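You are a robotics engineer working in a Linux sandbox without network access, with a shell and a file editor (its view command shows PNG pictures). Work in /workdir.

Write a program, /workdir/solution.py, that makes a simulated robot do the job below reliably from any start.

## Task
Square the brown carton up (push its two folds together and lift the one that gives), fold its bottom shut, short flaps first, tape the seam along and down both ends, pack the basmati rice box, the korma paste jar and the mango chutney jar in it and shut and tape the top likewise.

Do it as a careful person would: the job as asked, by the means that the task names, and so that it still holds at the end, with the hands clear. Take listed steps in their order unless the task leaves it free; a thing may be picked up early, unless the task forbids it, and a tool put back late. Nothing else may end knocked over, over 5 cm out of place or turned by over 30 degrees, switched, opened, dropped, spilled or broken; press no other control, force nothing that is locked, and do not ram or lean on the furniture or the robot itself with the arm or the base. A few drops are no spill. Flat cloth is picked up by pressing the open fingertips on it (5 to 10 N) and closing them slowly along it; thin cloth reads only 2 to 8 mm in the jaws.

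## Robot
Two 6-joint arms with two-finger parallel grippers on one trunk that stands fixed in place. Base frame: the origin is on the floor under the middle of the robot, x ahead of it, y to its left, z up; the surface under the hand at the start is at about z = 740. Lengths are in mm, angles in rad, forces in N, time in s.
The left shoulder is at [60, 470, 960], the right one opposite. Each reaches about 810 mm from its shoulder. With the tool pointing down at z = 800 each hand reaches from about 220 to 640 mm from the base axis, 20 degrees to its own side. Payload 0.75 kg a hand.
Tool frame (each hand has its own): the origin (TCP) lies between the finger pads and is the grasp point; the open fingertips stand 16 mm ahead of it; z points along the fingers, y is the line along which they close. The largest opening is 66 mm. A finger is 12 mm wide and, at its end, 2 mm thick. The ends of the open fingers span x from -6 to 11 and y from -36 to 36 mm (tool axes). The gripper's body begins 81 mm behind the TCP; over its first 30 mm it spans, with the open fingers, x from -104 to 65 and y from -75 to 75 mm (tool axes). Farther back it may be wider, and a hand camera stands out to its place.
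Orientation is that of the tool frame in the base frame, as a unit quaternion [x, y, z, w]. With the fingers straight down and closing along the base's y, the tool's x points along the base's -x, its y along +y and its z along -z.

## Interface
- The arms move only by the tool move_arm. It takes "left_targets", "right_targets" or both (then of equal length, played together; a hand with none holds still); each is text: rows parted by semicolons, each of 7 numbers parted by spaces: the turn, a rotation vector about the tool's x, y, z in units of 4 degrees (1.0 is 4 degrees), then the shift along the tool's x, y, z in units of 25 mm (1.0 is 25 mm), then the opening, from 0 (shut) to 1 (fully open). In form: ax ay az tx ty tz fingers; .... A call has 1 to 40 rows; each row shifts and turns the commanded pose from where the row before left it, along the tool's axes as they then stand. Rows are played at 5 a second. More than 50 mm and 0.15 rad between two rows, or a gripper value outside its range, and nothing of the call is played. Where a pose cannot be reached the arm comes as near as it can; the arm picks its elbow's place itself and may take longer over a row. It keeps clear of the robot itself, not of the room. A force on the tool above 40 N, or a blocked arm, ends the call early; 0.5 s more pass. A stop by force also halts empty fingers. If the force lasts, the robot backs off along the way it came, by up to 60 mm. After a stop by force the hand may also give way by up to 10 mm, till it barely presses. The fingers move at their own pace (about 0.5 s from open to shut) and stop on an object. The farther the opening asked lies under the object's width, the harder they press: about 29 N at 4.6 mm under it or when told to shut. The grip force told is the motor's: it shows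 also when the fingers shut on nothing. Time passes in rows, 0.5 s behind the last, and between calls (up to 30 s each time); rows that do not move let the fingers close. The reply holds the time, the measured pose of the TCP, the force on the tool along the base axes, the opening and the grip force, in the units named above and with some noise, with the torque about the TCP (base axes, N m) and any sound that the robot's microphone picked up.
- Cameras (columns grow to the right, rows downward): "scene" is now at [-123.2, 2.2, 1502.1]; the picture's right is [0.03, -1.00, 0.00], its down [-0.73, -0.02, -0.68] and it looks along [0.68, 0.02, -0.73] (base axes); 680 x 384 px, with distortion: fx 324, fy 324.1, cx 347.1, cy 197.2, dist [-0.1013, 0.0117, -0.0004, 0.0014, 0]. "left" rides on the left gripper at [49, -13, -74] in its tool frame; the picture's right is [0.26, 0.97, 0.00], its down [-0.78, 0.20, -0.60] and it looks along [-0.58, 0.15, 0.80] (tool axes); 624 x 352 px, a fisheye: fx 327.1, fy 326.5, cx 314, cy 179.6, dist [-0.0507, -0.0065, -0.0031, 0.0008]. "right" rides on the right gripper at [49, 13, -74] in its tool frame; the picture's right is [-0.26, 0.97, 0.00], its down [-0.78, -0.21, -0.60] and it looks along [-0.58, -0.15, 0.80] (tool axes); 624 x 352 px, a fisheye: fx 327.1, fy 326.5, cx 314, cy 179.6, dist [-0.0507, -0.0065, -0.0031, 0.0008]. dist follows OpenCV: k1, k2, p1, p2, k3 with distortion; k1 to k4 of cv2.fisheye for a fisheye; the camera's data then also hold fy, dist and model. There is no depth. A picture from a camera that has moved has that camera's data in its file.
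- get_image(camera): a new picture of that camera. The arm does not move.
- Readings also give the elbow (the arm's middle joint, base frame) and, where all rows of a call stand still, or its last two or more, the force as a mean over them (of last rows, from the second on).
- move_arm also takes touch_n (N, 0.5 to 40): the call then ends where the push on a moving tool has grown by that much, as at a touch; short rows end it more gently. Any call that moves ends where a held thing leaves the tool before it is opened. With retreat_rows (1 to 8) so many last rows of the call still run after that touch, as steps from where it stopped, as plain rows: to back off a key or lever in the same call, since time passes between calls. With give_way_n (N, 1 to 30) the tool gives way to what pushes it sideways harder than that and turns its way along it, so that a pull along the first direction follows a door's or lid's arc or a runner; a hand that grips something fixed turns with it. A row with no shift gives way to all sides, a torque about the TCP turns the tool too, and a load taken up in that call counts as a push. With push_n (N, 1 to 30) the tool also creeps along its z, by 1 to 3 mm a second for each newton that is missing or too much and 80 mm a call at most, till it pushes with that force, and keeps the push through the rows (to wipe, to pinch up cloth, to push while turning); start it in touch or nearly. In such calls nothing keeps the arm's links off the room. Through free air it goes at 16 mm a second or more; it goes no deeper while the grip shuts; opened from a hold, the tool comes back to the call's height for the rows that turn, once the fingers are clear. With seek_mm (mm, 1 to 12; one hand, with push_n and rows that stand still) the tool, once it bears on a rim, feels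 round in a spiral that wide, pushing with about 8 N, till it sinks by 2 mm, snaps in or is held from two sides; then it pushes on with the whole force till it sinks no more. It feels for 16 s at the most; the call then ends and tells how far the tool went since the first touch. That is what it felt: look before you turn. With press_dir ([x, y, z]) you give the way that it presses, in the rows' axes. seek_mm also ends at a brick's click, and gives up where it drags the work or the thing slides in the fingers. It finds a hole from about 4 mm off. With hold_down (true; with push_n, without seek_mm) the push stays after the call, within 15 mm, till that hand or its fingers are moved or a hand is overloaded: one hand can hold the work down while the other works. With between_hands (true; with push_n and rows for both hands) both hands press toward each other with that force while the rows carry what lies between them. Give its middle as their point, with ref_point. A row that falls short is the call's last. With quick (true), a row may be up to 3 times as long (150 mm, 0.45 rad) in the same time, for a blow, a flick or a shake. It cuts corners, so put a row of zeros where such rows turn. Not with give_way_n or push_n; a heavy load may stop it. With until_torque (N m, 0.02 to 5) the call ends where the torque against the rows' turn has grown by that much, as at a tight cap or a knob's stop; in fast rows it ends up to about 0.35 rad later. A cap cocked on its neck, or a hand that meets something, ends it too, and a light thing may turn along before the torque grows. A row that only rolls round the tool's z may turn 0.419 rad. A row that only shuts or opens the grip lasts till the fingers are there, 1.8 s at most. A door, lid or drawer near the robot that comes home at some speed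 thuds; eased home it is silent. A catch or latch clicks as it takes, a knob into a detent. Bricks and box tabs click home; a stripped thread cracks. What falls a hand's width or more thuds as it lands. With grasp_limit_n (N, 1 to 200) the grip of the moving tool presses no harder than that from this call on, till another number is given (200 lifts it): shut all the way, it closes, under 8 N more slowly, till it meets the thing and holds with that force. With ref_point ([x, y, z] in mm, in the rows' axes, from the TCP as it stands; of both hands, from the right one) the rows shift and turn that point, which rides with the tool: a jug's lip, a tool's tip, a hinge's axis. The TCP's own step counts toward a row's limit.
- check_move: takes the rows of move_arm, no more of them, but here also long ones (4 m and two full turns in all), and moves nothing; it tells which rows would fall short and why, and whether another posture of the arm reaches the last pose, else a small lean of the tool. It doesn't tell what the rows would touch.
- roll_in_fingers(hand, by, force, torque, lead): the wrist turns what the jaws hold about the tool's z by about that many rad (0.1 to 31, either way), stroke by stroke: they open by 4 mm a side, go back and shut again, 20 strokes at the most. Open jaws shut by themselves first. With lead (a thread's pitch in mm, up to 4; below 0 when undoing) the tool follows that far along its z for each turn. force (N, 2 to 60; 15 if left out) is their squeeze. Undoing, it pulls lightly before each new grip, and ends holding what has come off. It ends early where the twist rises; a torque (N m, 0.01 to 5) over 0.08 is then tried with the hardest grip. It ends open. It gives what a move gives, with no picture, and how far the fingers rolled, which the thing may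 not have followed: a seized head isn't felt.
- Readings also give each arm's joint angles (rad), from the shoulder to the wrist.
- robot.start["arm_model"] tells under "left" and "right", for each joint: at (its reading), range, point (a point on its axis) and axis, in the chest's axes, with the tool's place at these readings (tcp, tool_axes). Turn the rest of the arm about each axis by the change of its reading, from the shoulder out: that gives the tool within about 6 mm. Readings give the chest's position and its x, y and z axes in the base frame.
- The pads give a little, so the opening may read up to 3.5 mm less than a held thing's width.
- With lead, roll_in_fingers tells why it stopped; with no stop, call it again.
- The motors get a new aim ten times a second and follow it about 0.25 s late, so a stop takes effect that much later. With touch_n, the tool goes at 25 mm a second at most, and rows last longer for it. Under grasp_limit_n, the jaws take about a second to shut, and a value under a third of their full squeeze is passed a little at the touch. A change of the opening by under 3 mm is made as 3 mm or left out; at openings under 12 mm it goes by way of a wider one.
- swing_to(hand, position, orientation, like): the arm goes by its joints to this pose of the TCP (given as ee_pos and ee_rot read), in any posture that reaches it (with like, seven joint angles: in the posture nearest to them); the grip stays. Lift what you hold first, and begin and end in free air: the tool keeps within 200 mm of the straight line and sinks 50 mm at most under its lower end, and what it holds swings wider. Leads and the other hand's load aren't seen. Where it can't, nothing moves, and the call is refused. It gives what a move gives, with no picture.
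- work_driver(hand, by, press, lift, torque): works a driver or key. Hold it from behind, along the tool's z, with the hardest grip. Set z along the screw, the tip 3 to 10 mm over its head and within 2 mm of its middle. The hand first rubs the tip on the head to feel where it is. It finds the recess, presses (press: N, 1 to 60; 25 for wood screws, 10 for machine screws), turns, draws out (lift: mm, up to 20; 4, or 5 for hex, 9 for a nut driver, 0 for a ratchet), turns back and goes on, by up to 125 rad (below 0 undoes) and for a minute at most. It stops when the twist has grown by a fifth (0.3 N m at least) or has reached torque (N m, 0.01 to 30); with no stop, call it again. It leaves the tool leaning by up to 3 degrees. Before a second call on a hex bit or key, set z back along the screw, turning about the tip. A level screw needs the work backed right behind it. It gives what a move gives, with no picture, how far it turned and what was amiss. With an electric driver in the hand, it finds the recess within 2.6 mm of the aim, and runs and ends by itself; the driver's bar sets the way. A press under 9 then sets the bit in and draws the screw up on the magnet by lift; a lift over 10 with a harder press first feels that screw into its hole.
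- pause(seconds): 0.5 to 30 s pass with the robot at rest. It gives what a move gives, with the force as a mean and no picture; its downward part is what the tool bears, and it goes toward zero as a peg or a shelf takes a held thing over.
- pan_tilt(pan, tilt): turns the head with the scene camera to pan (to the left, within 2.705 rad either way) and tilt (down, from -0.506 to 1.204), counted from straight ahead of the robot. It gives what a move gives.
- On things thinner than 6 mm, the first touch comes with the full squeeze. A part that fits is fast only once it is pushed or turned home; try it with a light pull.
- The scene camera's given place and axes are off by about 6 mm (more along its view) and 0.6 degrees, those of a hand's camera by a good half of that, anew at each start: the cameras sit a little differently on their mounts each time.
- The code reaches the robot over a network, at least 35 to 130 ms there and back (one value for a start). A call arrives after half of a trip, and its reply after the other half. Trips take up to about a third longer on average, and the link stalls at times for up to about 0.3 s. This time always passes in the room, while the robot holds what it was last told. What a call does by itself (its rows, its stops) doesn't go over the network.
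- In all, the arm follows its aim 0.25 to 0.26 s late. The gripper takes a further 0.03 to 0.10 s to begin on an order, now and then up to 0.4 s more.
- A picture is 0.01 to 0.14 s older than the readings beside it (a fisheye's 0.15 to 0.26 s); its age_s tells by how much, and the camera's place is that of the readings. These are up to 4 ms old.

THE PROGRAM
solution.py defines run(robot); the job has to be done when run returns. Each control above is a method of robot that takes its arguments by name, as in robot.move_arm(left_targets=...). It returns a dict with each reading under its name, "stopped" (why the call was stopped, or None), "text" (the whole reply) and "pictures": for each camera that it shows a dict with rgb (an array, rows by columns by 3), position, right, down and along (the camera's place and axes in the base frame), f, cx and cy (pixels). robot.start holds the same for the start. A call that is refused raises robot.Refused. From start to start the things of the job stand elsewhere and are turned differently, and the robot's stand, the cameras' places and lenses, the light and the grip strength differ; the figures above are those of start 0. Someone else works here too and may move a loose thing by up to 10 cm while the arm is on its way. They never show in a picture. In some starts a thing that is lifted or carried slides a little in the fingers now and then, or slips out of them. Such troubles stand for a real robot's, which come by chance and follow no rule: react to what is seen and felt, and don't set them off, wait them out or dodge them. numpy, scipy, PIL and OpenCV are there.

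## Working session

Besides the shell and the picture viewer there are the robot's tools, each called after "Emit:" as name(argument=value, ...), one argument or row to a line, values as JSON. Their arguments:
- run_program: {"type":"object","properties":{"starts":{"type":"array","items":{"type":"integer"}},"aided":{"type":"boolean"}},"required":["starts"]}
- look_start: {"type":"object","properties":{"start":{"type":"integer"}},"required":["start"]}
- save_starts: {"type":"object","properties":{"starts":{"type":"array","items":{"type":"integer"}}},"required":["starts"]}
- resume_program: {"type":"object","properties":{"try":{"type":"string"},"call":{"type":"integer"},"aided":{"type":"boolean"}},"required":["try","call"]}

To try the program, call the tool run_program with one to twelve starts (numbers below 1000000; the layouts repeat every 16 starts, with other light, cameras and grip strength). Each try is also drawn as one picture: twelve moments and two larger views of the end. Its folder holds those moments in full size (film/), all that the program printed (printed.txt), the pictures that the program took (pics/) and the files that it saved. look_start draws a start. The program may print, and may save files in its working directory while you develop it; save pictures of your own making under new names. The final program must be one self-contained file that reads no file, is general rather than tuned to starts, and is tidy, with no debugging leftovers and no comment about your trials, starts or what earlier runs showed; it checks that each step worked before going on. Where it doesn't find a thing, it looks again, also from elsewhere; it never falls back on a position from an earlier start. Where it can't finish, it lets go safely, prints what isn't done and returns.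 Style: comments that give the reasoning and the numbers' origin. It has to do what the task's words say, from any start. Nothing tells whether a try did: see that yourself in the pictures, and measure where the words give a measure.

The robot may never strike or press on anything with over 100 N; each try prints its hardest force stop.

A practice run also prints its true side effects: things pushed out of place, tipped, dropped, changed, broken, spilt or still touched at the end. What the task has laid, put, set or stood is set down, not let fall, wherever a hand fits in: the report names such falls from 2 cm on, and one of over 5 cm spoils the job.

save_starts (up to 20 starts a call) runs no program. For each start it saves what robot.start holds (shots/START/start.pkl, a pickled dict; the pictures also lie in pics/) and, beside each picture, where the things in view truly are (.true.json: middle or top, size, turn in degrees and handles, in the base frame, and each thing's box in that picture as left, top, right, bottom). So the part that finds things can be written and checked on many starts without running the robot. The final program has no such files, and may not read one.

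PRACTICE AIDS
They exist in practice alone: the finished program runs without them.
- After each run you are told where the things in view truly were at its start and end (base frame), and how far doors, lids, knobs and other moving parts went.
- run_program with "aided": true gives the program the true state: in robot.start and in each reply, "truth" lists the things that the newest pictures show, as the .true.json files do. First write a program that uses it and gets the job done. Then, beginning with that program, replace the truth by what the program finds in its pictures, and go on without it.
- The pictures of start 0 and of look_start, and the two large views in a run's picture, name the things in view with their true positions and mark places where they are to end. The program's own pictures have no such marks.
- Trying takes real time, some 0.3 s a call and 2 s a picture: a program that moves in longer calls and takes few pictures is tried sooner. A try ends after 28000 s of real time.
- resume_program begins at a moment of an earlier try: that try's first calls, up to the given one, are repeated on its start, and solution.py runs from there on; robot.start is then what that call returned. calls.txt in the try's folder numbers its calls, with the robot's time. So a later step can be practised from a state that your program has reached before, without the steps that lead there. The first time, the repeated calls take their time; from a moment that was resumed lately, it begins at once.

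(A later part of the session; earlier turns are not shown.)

Emit:
run_program(
  starts=[1,5,7,8,9,10,11,12,13,14],
  aided=true,
)

```text
start 1: the program ran to its end; ended at 159 s after 107 calls; force stops 0; side effects: none; picture: runs/107_start1/film.png
truly, at the start (base frame, mm): brown carton middle [393.0, -140.0, 742.0], turned -100.0 degrees; basmati rice box middle [548.0, 122.0, 773.0], turned -7.0 degrees; brown carton inside top [349.0, -133.0, 818.0], turned -100.0 degrees; korma paste jar middle [419.0, 52.0, 773.0], turned 98.0 degrees; mango chutney jar middle [389.0, 158.0, 773.0], turned 29.0 degrees; lid middle [389.0, 158.0, 802.0], turned 29.0 degrees; lid middle [419.0, 52.0, 802.0], turned 98.0 degrees; brown carton back wall middle [368.0, -288.0, 751.0], turned to 178.0 degrees (shut 90.0, open 0.0); brown carton left wall middle [399.0, -106.0, 748.0], turned to 2.0 degrees (shut 90.0, open 0.0); brown carton back bottom flap middle [280.0, -273.0, 751.0], turned to 0.0 degrees (shut 90.0, open 0.0); brown carton front bottom flap middle [305.0, -126.0, 742.0], turned to 0.0 degrees (shut 90.0, open 0.0); brown carton left bottom flap middle [315.0, -92.0, 748.0], turned to 0.0 degrees (shut 90.0, open 0.0); brown carton back top flap middle [456.0, -303.0, 751.0], turned to 0.0 degrees (shut 90.0, open 0.0); brown carton front top flap middle [480.0, -155.0, 742.0], turned to 0.0 degrees (shut 90.0, open 0.0); brown carton left top flap middle [482.0, -120.0, 748.0], turned to 0.0 degrees (shut 90.0, open 0.0); carton leaflet middle [647.0, -166.0, 873.0], turned -87.0 degrees
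truly, at the end (base frame, mm): brown carton middle [413.0, -58.0, 742.0], turned -95.0 degrees; basmati rice box middle [532.0, 178.0, 773.0], turned -91.0 degrees; brown carton inside top [368.0, -55.0, 818.0], turned -95.0 degrees; korma paste jar middle [446.0, 239.0, 773.0], turned 119.0 degrees; mango chutney jar middle [274.0, 184.0, 773.0], turned 19.0 degrees; brown carton back bottom flap middle [313.0, -187.0, 809.0], turned to 0.0 degrees (shut 90.0, open 0.0); brown carton right bottom flap middle [314.0, -230.0, 774.0], turned to -0.0 degrees (shut 90.0, open 0.0); brown carton back wall middle [402.0, -194.0, 809.0], turned to 155.1 degrees (shut 90.0, open 0.0); brown carton front bottom flap middle [324.0, -51.0, 742.0], turned to 0.0 degrees (shut 90.0, open 0.0); brown carton left bottom flap middle [332.0, -9.0, 777.0], turned to 0.0 degrees (shut 90.0, open 0.0); brown carton back top flap middle [490.0, -201.0, 809.0], turned to 0.0 degrees (shut 90.0, open 0.0); brown carton right top flap middle [483.0, -243.0, 774.0], turned to -0.0 degrees (shut 90.0, open 0.0); brown carton left wall middle [416.0, -16.0, 777.0], turned to 24.9 degrees (shut 90.0, open 0.0); brown carton front top flap middle [501.0, -65.0, 742.0], turned to 0.1 degrees (shut 90.0, open 0.0); brown carton left top flap middle [501.0, -22.0, 777.0], turned to 0.0 degrees (shut 90.0, open 0.0); wooden bead middle [330.0, 468.0, 752.0], turned 90.0 degrees
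truly, parts that move: brown carton back wall turns from 90 (shut) to 0 (open) degrees: 178 at the start, 103.1 to 178 on the way, 155.1 at the end; brown carton left wall turns from 90 (shut) to 0 (open) degrees: 2 at the start, 2 to 76.9 on the way, 24.9 at the end; brown carton back bottom flap turns from 90 (shut) to 0 (open) degrees: 0 at the start, 0 to 0 on the way, 0 at the end; brown carton front bottom flap turns from 90 (shut) to 0 (open) degrees: 0 at the start, 0 to 0 on the way, 0 at the end; brown carton left bottom flap turns from 90 (shut) to 0 (open) degrees: 0 at the start, 0 to 0 on the way, 0 at the end; brown carton back top flap turns from 90 (shut) to 0 (open) degrees: 0 at the start, 0 to 0 on the way, 0 at the end; brown carton front top flap turns from 90 (shut) to 0 (open) degrees: 0 at the start, 0 to 0.1 on the way, 0.1 at the end; brown carton left top flap turns from 90 (shut) to 0 (open) degrees: 0 at the start, 0 to 0 on the way, 0 at the end

start 5: the program ran to its end; ended at 141 s after 93 calls; force stops 1, the hardest at 40 N; side effects: kit carton back is still touched; kit carton left is still touched; picture: runs/107_start5/film.png
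truly, at the start (base frame, mm): basmati rice box middle [664.0, 201.0, 773.0], turned -175.0 degrees; brown carton inside top [435.0, -70.0, 818.0], turned -108.0 degrees; korma paste jar middle [383.0, 107.0, 773.0], turned -79.0 degrees; mango chutney jar middle [548.0, 132.0, 773.0], turned 138.0 degrees; brown carton front bottom flap middle [393.0, -57.0, 742.0], turned to 0.0 degrees (shut 90.0, open 0.0); brown carton left bottom flap middle [407.0, -25.0, 748.0], turned to 0.0 degrees (shut 90.0, open 0.0); lid middle [383.0, 107.0, 802.0], turned -79.0 degrees; brown carton back bottom flap middle [347.0, -200.0, 751.0], turned to 0.0 degrees (shut 90.0, open 0.0); brown carton left wall middle [488.0, -50.0, 748.0], turned to 2.0 degrees (shut 90.0, open 0.0); brown carton back wall middle [432.0, -227.0, 751.0], turned to 178.0 degrees (shut 90.0, open 0.0); red tree stand middle [535.0, 710.0, 855.0], turned -90.0 degrees; wooden bead middle [430.0, 530.0, 752.0], turned 90.0 degrees; brown carton left top flap middle [569.0, -76.0, 748.0], turned to 0.0 degrees (shut 90.0, open 0.0); brown carton front top flap middle [562.0, -111.0, 742.0], turned to 0.0 degrees (shut 90.0, open 0.0); brown carton back top flap middle [517.0, -253.0, 751.0], turned to 0.0 degrees (shut 90.0, open 0.0); lid middle [548.0, 132.0, 802.0], turned 138.0 degrees
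truly, at the end (base frame, mm): brown carton middle [419.0, -86.0, 745.0], turned -105.0 degrees; basmati rice box middle [559.0, 236.0, 773.0], turned 90.0 degrees; brown carton inside top [375.0, -76.0, 822.0], turned -105.0 degrees; korma paste jar middle [481.0, 212.0, 773.0], turned -62.0 degrees; mango chutney jar middle [335.0, 230.0, 773.0], turned 126.0 degrees; brown carton left wall middle [428.0, -52.0, 753.0], turned to 2.0 degrees (shut 90.0, open 0.0); brown carton back wall middle [379.0, -230.0, 750.0], turned to 178.0 degrees (shut 90.0, open 0.0); brown carton left top flap middle [510.0, -75.0, 753.0], turned to 0.0 degrees (shut 90.0, open 0.0); brown carton back bottom flap middle [293.0, -207.0, 750.0], turned to 0.0 degrees (shut 90.0, open 0.0); brown carton left bottom flap middle [346.0, -29.0, 753.0], turned to 0.0 degrees (shut 90.0, open 0.0); brown carton back top flap middle [465.0, -254.0, 750.0], turned to 0.0 degrees (shut 90.0, open 0.0); brown carton front top flap middle [505.0, -109.0, 745.0], turned to 0.0 degrees (shut 90.0, open 0.0); brown carton front bottom flap middle [333.0, -62.0, 745.0], turned to 0.0 degrees (shut 90.0, open 0.0); lid middle [481.0, 212.0, 802.0], turned -62.0 degrees; lid middle [335.0, 230.0, 802.0], turned 126.0 degrees; red tape gun middle [501.0, -506.0, 769.0], turned 21.0 degrees
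truly, parts that move: brown carton front bottom flap turns from 90 (shut) to 0 (open) degrees: 0 at the start, 0 to 0 on the way, 0 at the end; brown carton left bottom flap turns from 90 (shut) to 0 (open) degrees: 0 at the start, 0 to 0 on the way, 0 at the end; brown carton back bottom flap turns from 90 (shut) to 0 (open) degrees: 0 at the start, 0 to 0 on the way, 0 at the end; brown carton left wall turns from 90 (shut) to 0 (open) degrees: 2 at the start, 2 to 2 on the way, 2 at the end; brown carton back wall turns from 90 (shut) to 0 (open) degrees: 178 at the start, 178 to 178 on the way, 178 at the end; brown carton left top flap turns from 90 (shut) to 0 (open) degrees: 0 at the start, 0 to 0 on the way, 0 at the end; brown carton front top flap turns from 90 (shut) to 0 (open) degrees: 0 at the start, 0 to 0 on the way, 0 at the end; brown carton back top flap turns from 90 (shut) to 0 (open) degrees: 0 at the start, 0 to 0 on the way, 0 at the end

start 7: the program ran to its end; ended at 183 s after 118 calls; force stops 0; side effects: none; picture: runs/107_start7/film.png
truly, at the start (base frame, mm): brown carton middle [395.0, -205.0, 742.0], turned -90.0 degrees; basmati rice box middle [560.0, 41.0, 773.0], turned 42.0 degrees; brown carton inside top [350.0, -205.0, 818.0], turned -90.0 degrees; korma paste jar middle [353.0, 42.0, 773.0], turned 1.0 degrees; mango chutney jar middle [447.0, 156.0, 773.0], turned -149.0 degrees; brown carton back wall middle [395.0, -355.0, 751.0], turned to 178.0 degrees (shut 90.0, open 0.0); lid middle [353.0, 42.0, 802.0], turned 1.0 degrees; brown carton back bottom flap middle [306.0, -355.0, 751.0], turned to 0.0 degrees (shut 90.0, open 0.0); brown carton back top flap middle [484.0, -355.0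, 751.0], turned to 0.0 degrees (shut 90.0, open 0.0); brown carton left wall middle [395.0, -170.0, 748.0], turned to 2.0 degrees (shut 90.0, open 0.0); brown carton front bottom flap middle [306.0, -205.0, 742.0], turned to 0.0 degrees (shut 90.0, open 0.0); brown carton front top flap middle [484.0, -205.0, 742.0], turned to 0.0 degrees (shut 90.0, open 0.0); brown carton left bottom flap middle [310.0, -170.0, 748.0], turned to 0.0 degrees (shut 90.0, open 0.0); brown carton left top flap middle [480.0, -170.0, 748.0], turned to 0.0 degrees (shut 90.0, open 0.0); lid middle [447.0, 156.0, 802.0], turned -149.0 degrees; carton leaflet middle [682.0, -280.0, 873.0], turned -90.0 degrees
truly, at the end (base frame, mm): brown carton middle [409.0, -64.0, 742.0], turned -88.0 degrees; basmati rice box middle [232.0, 292.0, 773.0], turned -87.0 degrees; brown carton inside top [365.0, -65.0, 818.0], turned -88.0 degrees; korma paste jar middle [483.0, 177.0, 773.0], turned 17.0 degrees; mango chutney jar middle [273.0, 183.0, 773.0], turned -155.0 degrees; brown carton back bottom flap middle [324.0, -203.0, 806.0], turned to 0.0 degrees (shut 90.0, open 0.0); brown carton right bottom flap middle [329.0, -245.0, 772.0], turned to -0.0 degrees (shut 90.0, open 0.0); brown carton back wall middle [413.0, -201.0, 806.0], turned to 156.1 degrees (shut 90.0, open 0.0); brown carton front bottom flap middle [320.0, -66.0, 742.0], turned to 0.1 degrees (shut 90.0, open 0.0); brown carton left bottom flap middle [323.0, -24.0, 776.0], turned to 0.0 degrees (shut 90.0, open 0.0); brown carton back top flap middle [502.0, -198.0, 806.0], turned to 0.0 degrees (shut 90.0, open 0.0); brown carton left wall middle [408.0, -21.0, 776.0], turned to 23.9 degrees (shut 90.0, open 0.0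); brown carton right top flap middle [499.0, -240.0, 772.0], turned to -0.0 degrees (shut 90.0, open 0.0); brown carton front top flap middle [498.0, -61.0, 742.0], turned to 0.0 degrees (shut 90.0, open 0.0); brown carton left top flap middle [493.0, -19.0, 776.0], turned to 0.0 degrees (shut 90.0, open 0.0); wooden bead middle [330.0, 430.0, 752.0], turned 90.0 degrees
truly, parts that move: brown carton back wall turns from 90 (shut) to 0 (open) degrees: 178 at the start, 105.4 to 178 on the way, 156.1 at the end; brown carton back bottom flap turns from 90 (shut) to 0 (open) degrees: 0 at the start, 0 to 0 on the way, 0 at the end; brown carton back top flap turns from 90 (shut) to 0 (open) degrees: 0 at the start, 0 to 0 on the way, 0 at the end; brown carton left wall turns from 90 (shut) to 0 (open) degrees: 2 at the start, 2 to 74.6 on the way, 23.9 at the end; brown carton front bottom flap turns from 90 (shut) to 0 (open) degrees: 0 at the start, 0 to 0.1 on the way, 0.1 at the end; brown carton front top flap turns from 90 (shut) to 0 (open) degrees: 0 at the start, 0 to 0 on the way, 0 at the end; brown carton left bottom flap turns from 90 (shut) to 0 (open) degrees: 0 at the start, 0 to 0 on the way, 0 at the end; brown carton left top flap turns from 90 (shut) to 0 (open) degrees: 0 at the start, 0 to 0 on the way, 0 at the end

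start 8: the program ran to its end; ended at 135 s after 88 calls; force stops 1, the hardest at 40 N; side effects: kit carton back is still touched; picture: runs/107_start8/film.png
truly, at the start (base frame, mm): basmati rice box middle [599.0, 126.0, 773.0], turned 9.0 degrees; brown carton inside top [396.0, -111.0, 818.0], turned -117.0 degrees; korma paste jar middle [477.0, 81.0, 773.0], turned 10.0 degrees; mango chutney jar middle [314.0, 87.0, 773.0], turned -32.0 degrees; lid middle [314.0, 87.0, 802.0], turned -32.0 degrees; brown carton back wall middle [367.0, -264.0, 751.0], turned to 178.0 degrees (shut 90.0, open 0.0); lid middle [477.0, 81.0, 802.0], turned 10.0 degrees; brown carton back bottom flap middle [288.0, -224.0, 751.0], turned to 0.0 degrees (shut 90.0, open 0.0); brown carton back top flap middle [446.0, -305.0, 751.0], turned to 0.0 degrees (shut 90.0, open 0.0); brown carton front bottom flap middle [357.0, -90.0, 742.0], turned to 0.0 degrees (shut 90.0, open 0.0); brown carton left wall middle [452.0, -100.0, 748.0], turned to 2.0 degrees (shut 90.0, open 0.0); brown carton left bottom flap middle [376.0, -61.0, 748.0], turned to 0.0 degrees (shut 90.0, open 0.0); brown carton front top flap middle [515.0, -172.0, 742.0], turned to 0.0 degrees (shut 90.0, open 0.0); brown carton left top flap middle [527.0, -139.0, 748.0], turned to 0.0 degrees (shut 90.0, open 0.0); gold star middle [445.0, 295.0, 777.0], turned -90.0 degrees; wooden bead middle [380.0, 356.0, 752.0], turned 90.0 degrees
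truly, at the end (base frame, mm): brown carton middle [414.0, -85.0, 746.0], turned -111.0 degrees; basmati rice box middle [310.0, 312.0, 773.0], turned -49.0 degrees; brown carton inside top [372.0, -71.0, 822.0], turned -111.0 degrees; korma paste jar middle [305.0, 214.0, 773.0], turned 3.0 degrees; mango chutney jar middle [492.0, 186.0, 773.0], turned -9.0 degrees; brown carton left wall middle [427.0, -52.0, 753.0], turned to 2.0 degrees (shut 90.0, open 0.0); brown carton back wall middle [360.0, -225.0, 749.0], turned to 178.0 degrees (shut 90.0, open 0.0); brown carton left top flap middle [506.0, -83.0, 753.0], turned to 0.0 degrees (shut 90.0, open 0.0); brown carton left bottom flap middle [347.0, -22.0, 753.0], turned to 0.0 degrees (shut 90.0, open 0.0); brown carton back top flap middle [443.0, -257.0, 749.0], turned to 0.0 degrees (shut 90.0, open 0.0); brown carton back bottom flap middle [277.0, -193.0, 749.0], turned to 0.0 degrees (shut 90.0, open 0.0); brown carton front top flap middle [497.0, -117.0, 746.0], turned to 0.0 degrees (shut 90.0, open 0.0); brown carton front bottom flap middle [331.0, -53.0, 746.0], turned to 0.0 degrees (shut 90.0, open 0.0); lid middle [492.0, 186.0, 802.0], turned -9.0 degrees; red tape gun middle [438.0, -500.0, 769.0], turned 15.0 degrees; lid middle [305.0, 214.0, 802.0], turned 3.0 degrees
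truly, parts that move: brown carton back wall turns from 90 (shut) to 0 (open) degrees: 178 at the start, 178 to 178 on the way, 178 at the end; brown carton back bottom flap turns from 90 (shut) to 0 (open) degrees: 0 at the start, 0 to 0 on the way, 0 at the end; brown carton back top flap turns from 90 (shut) to 0 (open) degrees: 0 at the start, 0 to 0 on the way, 0 at the end; brown carton front bottom flap turns from 90 (shut) to 0 (open) degrees: 0 at the start, 0 to 0 on the way, 0 at the end; brown carton left wall turns from 90 (shut) to 0 (open) degrees: 2 at the start, 2 to 2 on the way, 2 at the end; brown carton left bottom flap turns from 90 (shut) to 0 (open) degrees: 0 at the start, 0 to 0 on the way, 0 at the end; brown carton front top flap turns from 90 (shut) to 0 (open) degrees: 0 at the start, 0 to 0 on the way, 0 at the end; brown carton left top flap turns from 90 (shut) to 0 (open) degrees: 0 at the start, 0 to 0 on the way, 0 at the end

start 9: the program ran to its end; ended at 105 s after 72 calls; force stops 1, the hardest at 40 N; side effects: kit carton back is still touched; kit carton left is still touched; picture: runs/107_start9/film.png
truly, at the start (base frame, mm): basmati rice box middle [588.0, 188.0, 773.0], turned -128.0 degrees; brown carton inside top [424.0, -82.0, 818.0], turned -109.0 degrees; korma paste jar middle [471.0, 200.0, 773.0], turned 116.0 degrees; mango chutney jar middle [387.0, 139.0, 773.0], turned -82.0 degrees; lid middle [387.0, 139.0, 802.0], turned -82.0 degrees; brown carton front bottom flap middle [382.0, -67.0, 742.0], turned to 0.0 degrees (shut 90.0, open 0.0); brown carton left bottom flap middle [398.0, -35.0, 748.0], turned to 0.0 degrees (shut 90.0, open 0.0); lid middle [471.0,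 200.0, 802.0], turned 116.0 degrees; brown carton back bottom flap middle [333.0, -209.0, 751.0], turned to 0.0 degrees (shut 90.0, open 0.0); brown carton left wall middle [478.0, -63.0, 748.0], turned to 2.0 degrees (shut 90.0, open 0.0); brown carton back wall middle [417.0, -238.0, 751.0], turned to 178.0 degrees (shut 90.0, open 0.0); brown carton left top flap middle [558.0, -91.0, 748.0], turned to 0.0 degrees (shut 90.0, open 0.0); brown carton front top flap middle [550.0, -126.0, 742.0], turned to 0.0 degrees (shut 90.0, open 0.0); brown carton back top flap middle [501.0, -267.0, 751.0], turned to 0.0 degrees (shut 90.0, open 0.0); gold star middle [445.0, 395.0, 777.0], turned -90.0 degrees; wooden bead middle [380.0, 456.0, 752.0], turned 90.0 degrees
truly, at the end (base frame, mm): brown carton middle [412.0, -81.0, 746.0], turned -100.0 degrees; basmati rice box middle [550.0, 213.0, 773.0], turned 90.0 degrees; brown carton inside top [368.0, -76.0, 822.0], turned -100.0 degrees; korma paste jar middle [471.0, 200.0, 773.0], turned 116.0 degrees; mango chutney jar middle [301.0, 207.0, 773.0], turned -83.0 degrees; brown carton left wall middle [418.0, -47.0, 753.0], turned to 2.0 degrees (shut 90.0, open 0.0); brown carton back wall middle [386.0, -229.0, 749.0], turned to 178.0 degrees (shut 90.0, open 0.0); brown carton left bottom flap middle [334.0, -33.0, 753.0], turned to 0.0 degrees (shut 90.0, open 0.0); brown carton right bottom flap middle [297.0, -249.0, 742.0], turned to 0.0 degrees (shut 90.0, open 0.0); brown carton right top flap middle [464.0, -278.0, 742.0], turned to 0.0 degrees (shut 90.0, open 0.0); brown carton left top flap middle [502.0, -62.0, 753.0], turned to 0.0 degrees (shut 90.0, open 0.0); brown carton back bottom flap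 middle [299.0, -214.0, 749.0], turned to 0.0 degrees (shut 90.0, open 0.0); brown carton back top flap middle [474.0, -245.0, 749.0], turned to 0.0 degrees (shut 90.0, open 0.0); brown carton front bottom flap middle [324.0, -66.0, 746.0], turned to 0.0 degrees (shut 90.0, open 0.0); brown carton front top flap middle [499.0, -97.0, 746.0], turned to 0.0 degrees (shut 90.0, open 0.0); red tape gun middle [447.0, -453.0, 769.0], turned 15.0 degrees
truly, parts that move: brown carton front bottom flap turns from 90 (shut) to 0 (open) degrees: 0 at the start, 0 to 0 on the way, 0 at the end; brown carton left bottom flap turns from 90 (shut) to 0 (open) degrees: 0 at the start, 0 to 0 on the way, 0 at the end; brown carton back bottom flap turns from 90 (shut) to 0 (open) degrees: 0 at the start, 0 to 0 on the way, 0 at the end; brown carton left wall turns from 90 (shut) to 0 (open) degrees: 2 at the start, 2 to 2 on the way, 2 at the end; brown carton back wall turns from 90 (shut) to 0 (open) degrees: 178 at the start, 178 to 178 on the way, 178 at the end; brown carton left top flap turns from 90 (shut) to 0 (open) degrees: 0 at the start, 0 to 0 on the way, 0 at the end; brown carton front top flap turns from 90 (shut) to 0 (open) degrees: 0 at the start, 0 to 0 on the way, 0 at the end; brown carton back top flap turns from 90 (shut) to 0 (open) degrees: 0 at the start, 0 to 0 on the way, 0 at the end

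start 10: the program ran to its end; ended at 195 s after 118 calls; force stops 0; side effects: none; picture: runs/107_start10/film.png
truly, at the start (base frame, mm): brown carton middle [445.0, -55.0, 742.0], turned -90.0 degrees; basmati rice box middle [572.0, 280.0, 773.0], turned 40.0 degrees; brown carton inside top [400.0, -55.0, 818.0], turned -90.0 degrees; korma paste jar middle [610.0, 165.0, 773.0], turned 123.0 degrees; mango chutney jar middle [447.0, 241.0, 773.0], turned -113.0 degrees; brown carton left bottom flap middle [360.0, -20.0, 748.0], turned to 0.0 degrees (shut 90.0, open 0.0); brown carton front bottom flap middle [356.0, -55.0, 742.0], turned to 0.0 degrees (shut 90.0, open 0.0); lid middle [447.0, 241.0, 802.0], turned -113.0 degrees; brown carton left wall middle [445.0, -20.0, 748.0], turned to 2.0 degrees (shut 90.0, open 0.0); brown carton back bottom flap middle [356.0, -205.0, 751.0], turned to 0.0 degrees (shut 90.0, open 0.0); brown carton back wall middle [445.0, -205.0, 751.0], turned to 178.0 degrees (shut 90.0, open 0.0); brown carton left top flap middle [530.0, -20.0, 748.0], turned to 0.0 degrees (shut 90.0, open 0.0); brown carton front top flap middle [534.0, -55.0, 742.0], turned to 0.0 degrees (shut 90.0, open 0.0); gold star middle [445.0, 395.0, 777.0], turned -90.0 degrees; brown carton back top flap middle [534.0, -205.0, 751.0], turned to 0.0 degrees (shut 90.0, open 0.0); wooden bead middle [380.0, 456.0, 752.0], turned 90.0 degrees
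truly, at the end (base frame, mm): brown carton middle [295.0, -119.0, 866.0], turned -33.0 degrees; basmati rice box middle [572.0, 280.0, 773.0], turned 40.0 degrees; brown carton inside top [337.0, -54.0, 911.0], turned -33.0 degrees; korma paste jar middle [355.0, 247.0, 773.0], turned 154.0 degrees; mango chutney jar middle [449.0, 250.0, 773.0], turned -134.0 degrees; wooden bead middle [380.0, 456.0, 752.0], turned 90.0 degrees; wooden bead middle [380.0, 518.0, 752.0], turned 90.0 degrees; gold star middle [445.0, 395.0, 777.0], turned -90.0 degrees; wooden bead middle [380.0, 580.0, 752.0], turned 90.0 degrees; wooden bead middle [442.0, 487.0, 752.0], turned 90.0 degrees; red tape gun middle [454.0, -471.0, 769.0], turned 10.0 degrees; lid middle [355.0, 247.0, 802.0], turned 154.0 degrees; wooden bead middle [442.0, 549.0, 752.0], turned 90.0 degrees; lid middle [449.0, 250.0, 802.0], turned -134.0 degrees; white candle middle [532.0, 468.0, 773.0], turned 90.0 degrees; brown carton front bottom flap middle [295.0, -120.0, 955.0], turned to -1.4 degrees (shut 90.0, open 0.0)
truly, parts that move: brown carton left bottom flap turns from 90 (shut) to 0 (open) degrees: 0 at the start, -0.4 to 148.8 on the way, 92.6 at the end; brown carton front bottom flap turns from 90 (shut) to 0 (open) degrees: 0 at the start, -2.1 to 0.1 on the way, -1.4 at the end; brown carton left wall turns from 90 (shut) to 0 (open) degrees: 2 at the start, 2 to 123.5 on the way, 87.4 at the end; brown carton back bottom flap turns from 90 (shut) to 0 (open) degrees: 0 at the start, -11 to 1.9 on the way, -1.4 at the end; brown carton back wall turns from 90 (shut) to 0 (open) degrees: 178 at the start, 56.5 to 178 on the way, 92.6 at the end; brown carton left top flap turns from 90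 (shut) to 0 (open) degrees: 0 at the start, -2 to 0 on the way, -1.1 at the end; brown carton front top flap turns from 90 (shut) to 0 (open) degrees: 0 at the start, -3 to 5.4 on the way, 1.1 at the end; brown carton back top flap turns from 90 (shut) to 0 (open) degrees: 0 at the start, -4.6 to 6.5 on the way, 0.9 at the end

start 11: the program ran to its end; ended at 153 s after 97 calls; force stops 0; side effects: none; picture: runs/107_start11/film.png
truly, at the start (base frame, mm): brown carton middle [362.0, -162.0, 742.0], turned -69.0 degrees; basmati rice box middle [507.0, 96.0, 773.0], turned 36.0 degrees; brown carton inside top [320.0, -178.0, 818.0], turned -69.0 degrees; korma paste jar middle [386.0, 29.0, 773.0], turned -58.0 degrees; mango chutney jar middle [531.0, 242.0, 773.0], turned -148.0 degrees; brown carton left wall middle [349.0, -129.0, 748.0], turned to 2.0 degrees (shut 90.0, open 0.0); brown carton left top flap middle [429.0, -99.0, 748.0], turned to 0.0 degrees (shut 90.0, open 0.0); brown carton front top flap middle [445.0, -130.0, 742.0], turned to 0.0 degrees (shut 90.0, open 0.0); brown carton left bottom flap middle [270.0, -159.0, 748.0], turned to 0.0 degrees (shut 90.0, open 0.0); brown carton front bottom flap middle [279.0, -193.0, 742.0], turned to 0.0 degrees (shut 90.0, open 0.0); brown carton back wall middle [415.0, -302.0, 751.0], turned to 178.0 degrees (shut 90.0, open 0.0); lid middle [386.0, 29.0, 802.0], turned -58.0 degrees; brown carton back top flap middle [498.0, -270.0, 751.0], turned to 0.0 degrees (shut 90.0, open 0.0); brown carton back bottom flap middle [332.0, -333.0, 751.0], turned to 0.0 degrees (shut 90.0, open 0.0); carton leaflet middle [717.0, -220.0, 873.0], turned -94.0 degrees; lid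 middle [531.0, 242.0, 802.0], turned -148.0 degrees
truly, at the end (base frame, mm): brown carton middle [375.0, -127.0, 742.0], turned -78.0 degrees; basmati rice box middle [376.0, 260.0, 773.0], turned -34.0 degrees; brown carton inside top [331.0, -136.0, 818.0], turned -78.0 degrees; korma paste jar middle [301.0, 207.0, 773.0], turned -57.0 degrees; mango chutney jar middle [531.0, 242.0, 773.0], turned -148.0 degrees; brown carton back bottom flap middle [320.0, -292.0, 751.0], turned to 0.0 degrees (shut 90.0, open 0.0); brown carton back wall middle [407.0, -273.0, 751.0], turned to 177.9 degrees (shut 90.0, open 0.0); brown carton front bottom flap middle [288.0, -146.0, 742.0], turned to 0.2 degrees (shut 90.0, open 0.0); brown carton left bottom flap middle [284.0, -111.0, 748.0], turned to -0.0 degrees (shut 90.0, open 0.0); brown carton back top flap middle [493.0, -254.0, 751.0], turned to -0.6 degrees (shut 90.0, open 0.0); brown carton left wall middle [367.0, -93.0, 748.0], turned to 2.1 degrees (shut 90.0, open 0.0); brown carton front top flap middle [461.0, -108.0, 742.0], turned to 0.1 degrees (shut 90.0, open 0.0); brown carton left top flap middle [450.0, -74.0, 748.0], turned to 0.1 degrees (shut 90.0, open 0.0); wooden bead middle [380.0, 480.0, 752.0], turned 90.0 degrees; wooden bead middle [380.0, 418.0, 752.0], turned 90.0 degrees; red tape gun middle [486.0, -541.0, 769.0], turned -6.0 degrees
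truly, parts that move: brown carton left wall turns from 90 (shut) to 0 (open) degrees: 2 at the start, 2 to 75.8 on the way, 2.1 at the end; brown carton left top flap turns from 90 (shut) to 0 (open) degrees: 0 at the start, 0 to 0.1 on the way, 0.1 at the end; brown carton front top flap turns from 90 (shut) to 0 (open) degrees: 0 at the start, 0 to 0.2 on the way, 0.1 at the end; brown carton left bottom flap turns from 90 (shut) to 0 (open) degrees: 0 at the start, -0.1 to 0 on the way, -0 at the end; brown carton front bottom flap turns from 90 (shut) to 0 (open) degrees: 0 at the start, 0 to 0.6 on the way, 0.2 at the end; brown carton back wall turns from 90 (shut) to 0 (open) degrees: 178 at the start, 104.2 to 178 on the way, 177.9 at the end; brown carton back top flap turns from 90 (shut) to 0 (open) degrees: 0 at the start, -0.6 to 0 on the way, -0.6 at the end; brown carton back bottom flap turns from 90 (shut) to 0 (open) degrees: 0 at the start, 0 to 0 on the way, 0 at the end

start 12: the program ran to its end; ended at 166 s after 107 calls; force stops 0; side effects: none; picture: runs/107_start12/film.png
truly, at the start (base frame, mm): brown carton middle [445.0, -205.0, 742.0], turned -90.0 degrees; basmati rice box middle [308.0, 101.0, 773.0], turned 82.0 degrees; brown carton inside top [400.0, -205.0, 818.0], turned -90.0 degrees; korma paste jar middle [505.0, 160.0, 773.0], turned 32.0 degrees; mango chutney jar middle [455.0, 0.0, 773.0], turned -84.0 degrees; brown carton back wall middle [445.0, -355.0, 751.0], turned to 178.0 degrees (shut 90.0, open 0.0); brown carton back bottom flap middle [356.0, -355.0, 751.0], turned to 0.0 degrees (shut 90.0, open 0.0); brown carton left wall middle [445.0, -170.0, 748.0], turned to 2.0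 degrees (shut 90.0, open 0.0); brown carton front bottom flap middle [356.0, -205.0, 742.0], turned to 0.0 degrees (shut 90.0, open 0.0); brown carton left bottom flap middle [360.0, -170.0, 748.0], turned to 0.0 degrees (shut 90.0, open 0.0); brown carton back top flap middle [534.0, -355.0, 751.0], turned to 0.0 degrees (shut 90.0, open 0.0); brown carton front top flap middle [534.0, -205.0, 742.0], turned to 0.0 degrees (shut 90.0, open 0.0); brown carton left top flap middle [530.0, -170.0, 748.0], turned to 0.0 degrees (shut 90.0, open 0.0); lid middle [455.0, 0.0, 802.0], turned -84.0 degrees; lid middle [505.0, 160.0, 802.0], turned 32.0 degrees; carton leaflet middle [732.0, -280.0, 873.0], turned -90.0 degrees
truly, at the end (base frame, mm): brown carton middle [349.0, -165.0, 742.0], turned -70.0 degrees; basmati rice box middle [300.0, 244.0, 773.0], turned 89.0 degrees; brown carton inside top [307.0, -181.0, 818.0], turned -70.0 degrees; korma paste jar middle [505.0, 160.0, 773.0], turned 32.0 degrees; mango chutney jar middle [369.0, 233.0, 773.0], turned -76.0 degrees; brown carton back bottom flap middle [317.0, -336.0, 762.0], turned to 0.0 degrees (shut 90.0, open 0.0); brown carton right bottom flap middle [333.0, -368.0, 750.0], turned to -0.1 degrees (shut 90.0, open 0.0); brown carton back wall middle [401.0, -305.0, 762.0], turned to 173.7 degrees (shut 90.0, open 0.0); brown carton front bottom flap middle [266.0, -196.0, 742.0], turned to 0.1 degrees (shut 90.0, open 0.0); brown carton left bottom flap middle [257.0, -161.0, 754.0], turned to 0.0 degrees (shut 90.0, open 0.0); brown carton back top flap middle [484.0, -275.0, 762.0], turned to 0.0 degrees (shut 90.0, open 0.0); brown carton left wall middle [337.0, -132.0, 754.0], turned to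 6.3 degrees (shut 90.0, open 0.0); brown carton front top flap middle [432.0, -135.0, 742.0], turned to 0.1 degrees (shut 90.0, open 0.0); brown carton left top flap middle [416.0, -103.0, 754.0], turned to -0.1 degrees (shut 90.0, open 0.0); wooden bead middle [380.0, 430.0, 752.0], turned 90.0 degrees; wooden bead middle [380.0, 368.0, 752.0], turned 90.0 degrees
truly, parts that move: brown carton back wall turns from 90 (shut) to 0 (open) degrees: 178 at the start, 104 to 178 on the way, 173.7 at the end; brown carton back bottom flap turns from 90 (shut) to 0 (open) degrees: 0 at the start, 0 to 0 on the way, 0 at the end; brown carton left wall turns from 90 (shut) to 0 (open) degrees: 2 at the start, 2 to 76 on the way, 6.3 at the end; brown carton front bottom flap turns from 90 (shut) to 0 (open) degrees: 0 at the start, 0 to 0.2 on the way, 0.1 at the end; brown carton left bottom flap turns from 90 (shut) to 0 (open) degrees: 0 at the start, 0 to 0 on the way, 0 at the end; brown carton back top flap turns from 90 (shut) to 0 (open) degrees: 0 at the start, 0 to 0 on the way, 0 at the end; brown carton front top flap turns from 90 (shut) to 0 (open) degrees: 0 at the start, 0 to 0.5 on the way, 0.1 at the end; brown carton left top flap turns from 90 (shut) to 0 (open) degrees: 0 at the start, -0.1 to 0 on the way, -0.1 at the end

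start 13: the program ran to its end; ended at 200 s after 119 calls; force stops 0; side effects: none; picture: runs/107_start13/film.png
truly, at the start (base frame, mm): brown carton middle [445.0, -55.0, 742.0], turned -90.0 degrees; basmati rice box middle [524.0, 259.0, 773.0], turned -13.0 degrees; brown carton inside top [400.0, -55.0, 818.0], turned -90.0 degrees; korma paste jar middle [334.0, 209.0, 773.0], turned 10.0 degrees; mango chutney jar middle [411.0, 149.0, 773.0], turned 101.0 degrees; lid middle [334.0, 209.0, 802.0], turned 10.0 degrees; lid middle [411.0, 149.0, 802.0], turned 101.0 degrees; brown carton front bottom flap middle [356.0, -55.0, 742.0], turned to 0.0 degrees (shut 90.0, open 0.0); brown carton left bottom flap middle [360.0, -20.0, 748.0], turned to 0.0 degrees (shut 90.0, open 0.0); brown carton back bottom flap middle [356.0, -205.0, 751.0], turned to 0.0 degrees (shut 90.0, open 0.0); brown carton left wall middle [445.0, -20.0, 748.0], turned to 2.0 degrees (shut 90.0, open 0.0); brown carton back wall middle [445.0, -205.0, 751.0], turned to 178.0 degrees (shut 90.0, open 0.0); gold star middle [445.0, 395.0, 777.0], turned -90.0 degrees; brown carton front top flap middle [534.0, -55.0, 742.0], turned to 0.0 degrees (shut 90.0, open 0.0); brown carton left top flap middle [530.0, -20.0, 748.0], turned to 0.0 degrees (shut 90.0, open 0.0); brown carton back top flap middle [534.0, -205.0, 751.0], turned to 0.0 degrees (shut 90.0, open 0.0)
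truly, at the end (base frame, mm): brown carton middle [305.0, -96.0, 866.0], turned -5.0 degrees; basmati rice box middle [524.0, 259.0, 773.0], turned -13.0 degrees; korma paste jar middle [334.0, 209.0, 773.0], turned 10.0 degrees; mango chutney jar middle [409.0, 273.0, 773.0], turned 110.0 degrees; wooden bead middle [380.0, 456.0, 752.0], turned 90.0 degrees; wooden bead middle [380.0, 518.0, 752.0], turned 90.0 degrees; gold star middle [445.0, 395.0, 777.0], turned -90.0 degrees; wooden bead middle [380.0, 580.0, 752.0], turned 90.0 degrees; lid middle [409.0, 273.0, 802.0], turned 110.0 degrees; wooden bead middle [442.0, 487.0, 752.0], turned 90.0 degrees; red tape gun middle [454.0, -471.0, 769.0], turned 10.0 degrees; wooden bead middle [442.0, 549.0, 752.0], turned 90.0 degrees; lid middle [334.0, 209.0, 802.0], turned 10.0 degrees; white candle middle [532.0, 468.0, 773.0], turned 90.0 degrees; white candle middle [532.0, 513.0, 773.0], turned 90.0 degrees; red candle middle [532.0, 423.0, 773.0], turned 90.0 degrees
truly, parts that move: brown carton front bottom flap turns from 90 (shut) to 0 (open) degrees: 0 at the start, -5.5 to 1.1 on the way, -0.8 at the end; brown carton left bottom flap turns from 90 (shut) to 0 (open) degrees: 0 at the start, -2.8 to 7.2 on the way, 1.3 at the end; brown carton back bottom flap turns from 90 (shut) to 0 (open) degrees: 0 at the start, -13.1 to 0 on the way, -1.4 at the end; brown carton left wall turns from 90 (shut) to 0 (open) degrees: 2 at the start, 2 to 124.4 on the way, 45.8 at the end; brown carton back wall turns from 90 (shut) to 0 (open) degrees: 178 at the start, 55.7 to 178 on the way, 134.2 at the end; brown carton front top flap turns from 90 (shut) to 0 (open) degrees: 0 at the start, -2.8 to 1.9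 on the way, 1.3 at the end; brown carton left top flap turns from 90 (shut) to 0 (open) degrees: 0 at the start, -1.4 to 0 on the way, -1.3 at the end; brown carton back top flap turns from 90 (shut) to 0 (open) degrees: 0 at the start, -3.1 to 3.2 on the way, -0.7 at the end

start 14: the program ran to its end; ended at 253 s after 156 calls; force stops 0; side effects: none; picture: runs/107_start14/film.png
truly, at the start (base frame, mm): basmati rice box middle [484.0, 146.0, 773.0], turned 132.0 degrees; brown carton inside top [400.0, -105.0, 818.0], turned -90.0 degrees; korma paste jar middle [313.0, 103.0, 773.0], turned 172.0 degrees; mango chutney jar middle [619.0, 138.0, 773.0], turned -79.0 degrees; red tree stand middle [485.0, 710.0, 855.0], turned -90.0 degrees; brown carton left bottom flap middle [360.0, -70.0, 748.0], turned to 0.0 degrees (shut 90.0, open 0.0); brown carton front bottom flap middle [356.0, -105.0, 742.0], turned to 0.0 degrees (shut 90.0, open 0.0); lid middle [313.0, 103.0, 802.0], turned 172.0 degrees; brown carton back bottom flap middle [356.0, -255.0, 751.0], turned to 0.0 degrees (shut 90.0, open 0.0); wooden bead middle [380.0, 530.0, 752.0], turned 90.0 degrees; brown carton left wall middle [445.0, -70.0, 748.0], turned to 2.0 degrees (shut 90.0, open 0.0); brown carton back wall middle [445.0, -255.0, 751.0], turned to 178.0 degrees (shut 90.0, open 0.0); wooden bead middle [442.0, 499.0, 752.0], turned 90.0 degrees; wooden bead middle [380.0, 468.0, 752.0], turned 90.0 degrees; red candle middle [532.0, 508.0, 773.0], turned 90.0 degrees; brown carton left top flap middle [530.0, -70.0, 748.0], turned to 0.0 degrees (shut 90.0, open 0.0)
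truly, at the end (base frame, mm): brown carton middle [309.0, -115.0, 866.0], turned -4.0 degrees; basmati rice box middle [512.0, 187.0, 773.0], turned 89.0 degrees; korma paste jar middle [298.0, 211.0, 773.0], turned 175.0 degrees; mango chutney jar middle [384.0, 221.0, 773.0], turned -141.0 degrees; wooden bead middle [380.0, 468.0, 752.0], turned 90.0 degrees; wooden bead middle [380.0, 530.0, 752.0], turned 90.0 degrees; wooden bead middle [380.0, 406.0, 752.0], turned 90.0 degrees; wooden bead middle [442.0, 499.0, 752.0], turned 90.0 degrees; wooden bead middle [442.0, 437.0, 752.0], turned 90.0 degrees; red tape gun middle [454.0, -521.0, 769.0], turned 10.0 degrees; gold star middle [445.0, 345.0, 777.0], turned -90.0 degrees; lid middle [298.0, 211.0, 802.0], turned 175.0 degrees; lid middle [384.0, 221.0, 802.0], turned -141.0 degrees; brown carton front bottom flap middle [309.0, -115.0, 955.0], turned to -0.4 degrees (shut 90.0, open 0.0); white candle middle [532.0, 463.0, 773.0], turned 90.0 degrees; red candle middle [532.0, 508.0, 773.0], turned 90.0 degrees
truly, parts that move: brown carton left bottom flap turns from 90 (shut) to 0 (open) degrees: 0 at the start, -2.2 to 6.4 on the way, 1.3 at the end; brown carton front bottom flap turns from 90 (shut) to 0 (open) degrees: 0 at the start, -4.8 to 3.1 on the way, -0.4 at the end; brown carton back bottom flap turns from 90 (shut) to 0 (open) degrees: 0 at the start, -13.1 to 0 on the way, -3 at the end; brown carton left wall turns from 90 (shut) to 0 (open) degrees: 2 at the start, 2 to 127.1 on the way, 45.2 at the end; brown carton back wall turns from 90 (shut) to 0 (open) degrees: 178 at the start, 52.9 to 178 on the way, 134.8 at the end; brown carton left top flap turns from 90 (shut) to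 0 (open) degrees: 0 at the start, -1.7 to 0 on the way, -1.3 at the end; brown carton back top flap turns from 90 (shut) to 0 (open) degrees: 0 at the start, -4.4 to 3 on the way, -0.6 at the end; brown carton front top flap turns from 90 (shut) to 0 (open) degrees: 0 at the start, -2.6 to 2.2 on the way, 1.4 at the end
```

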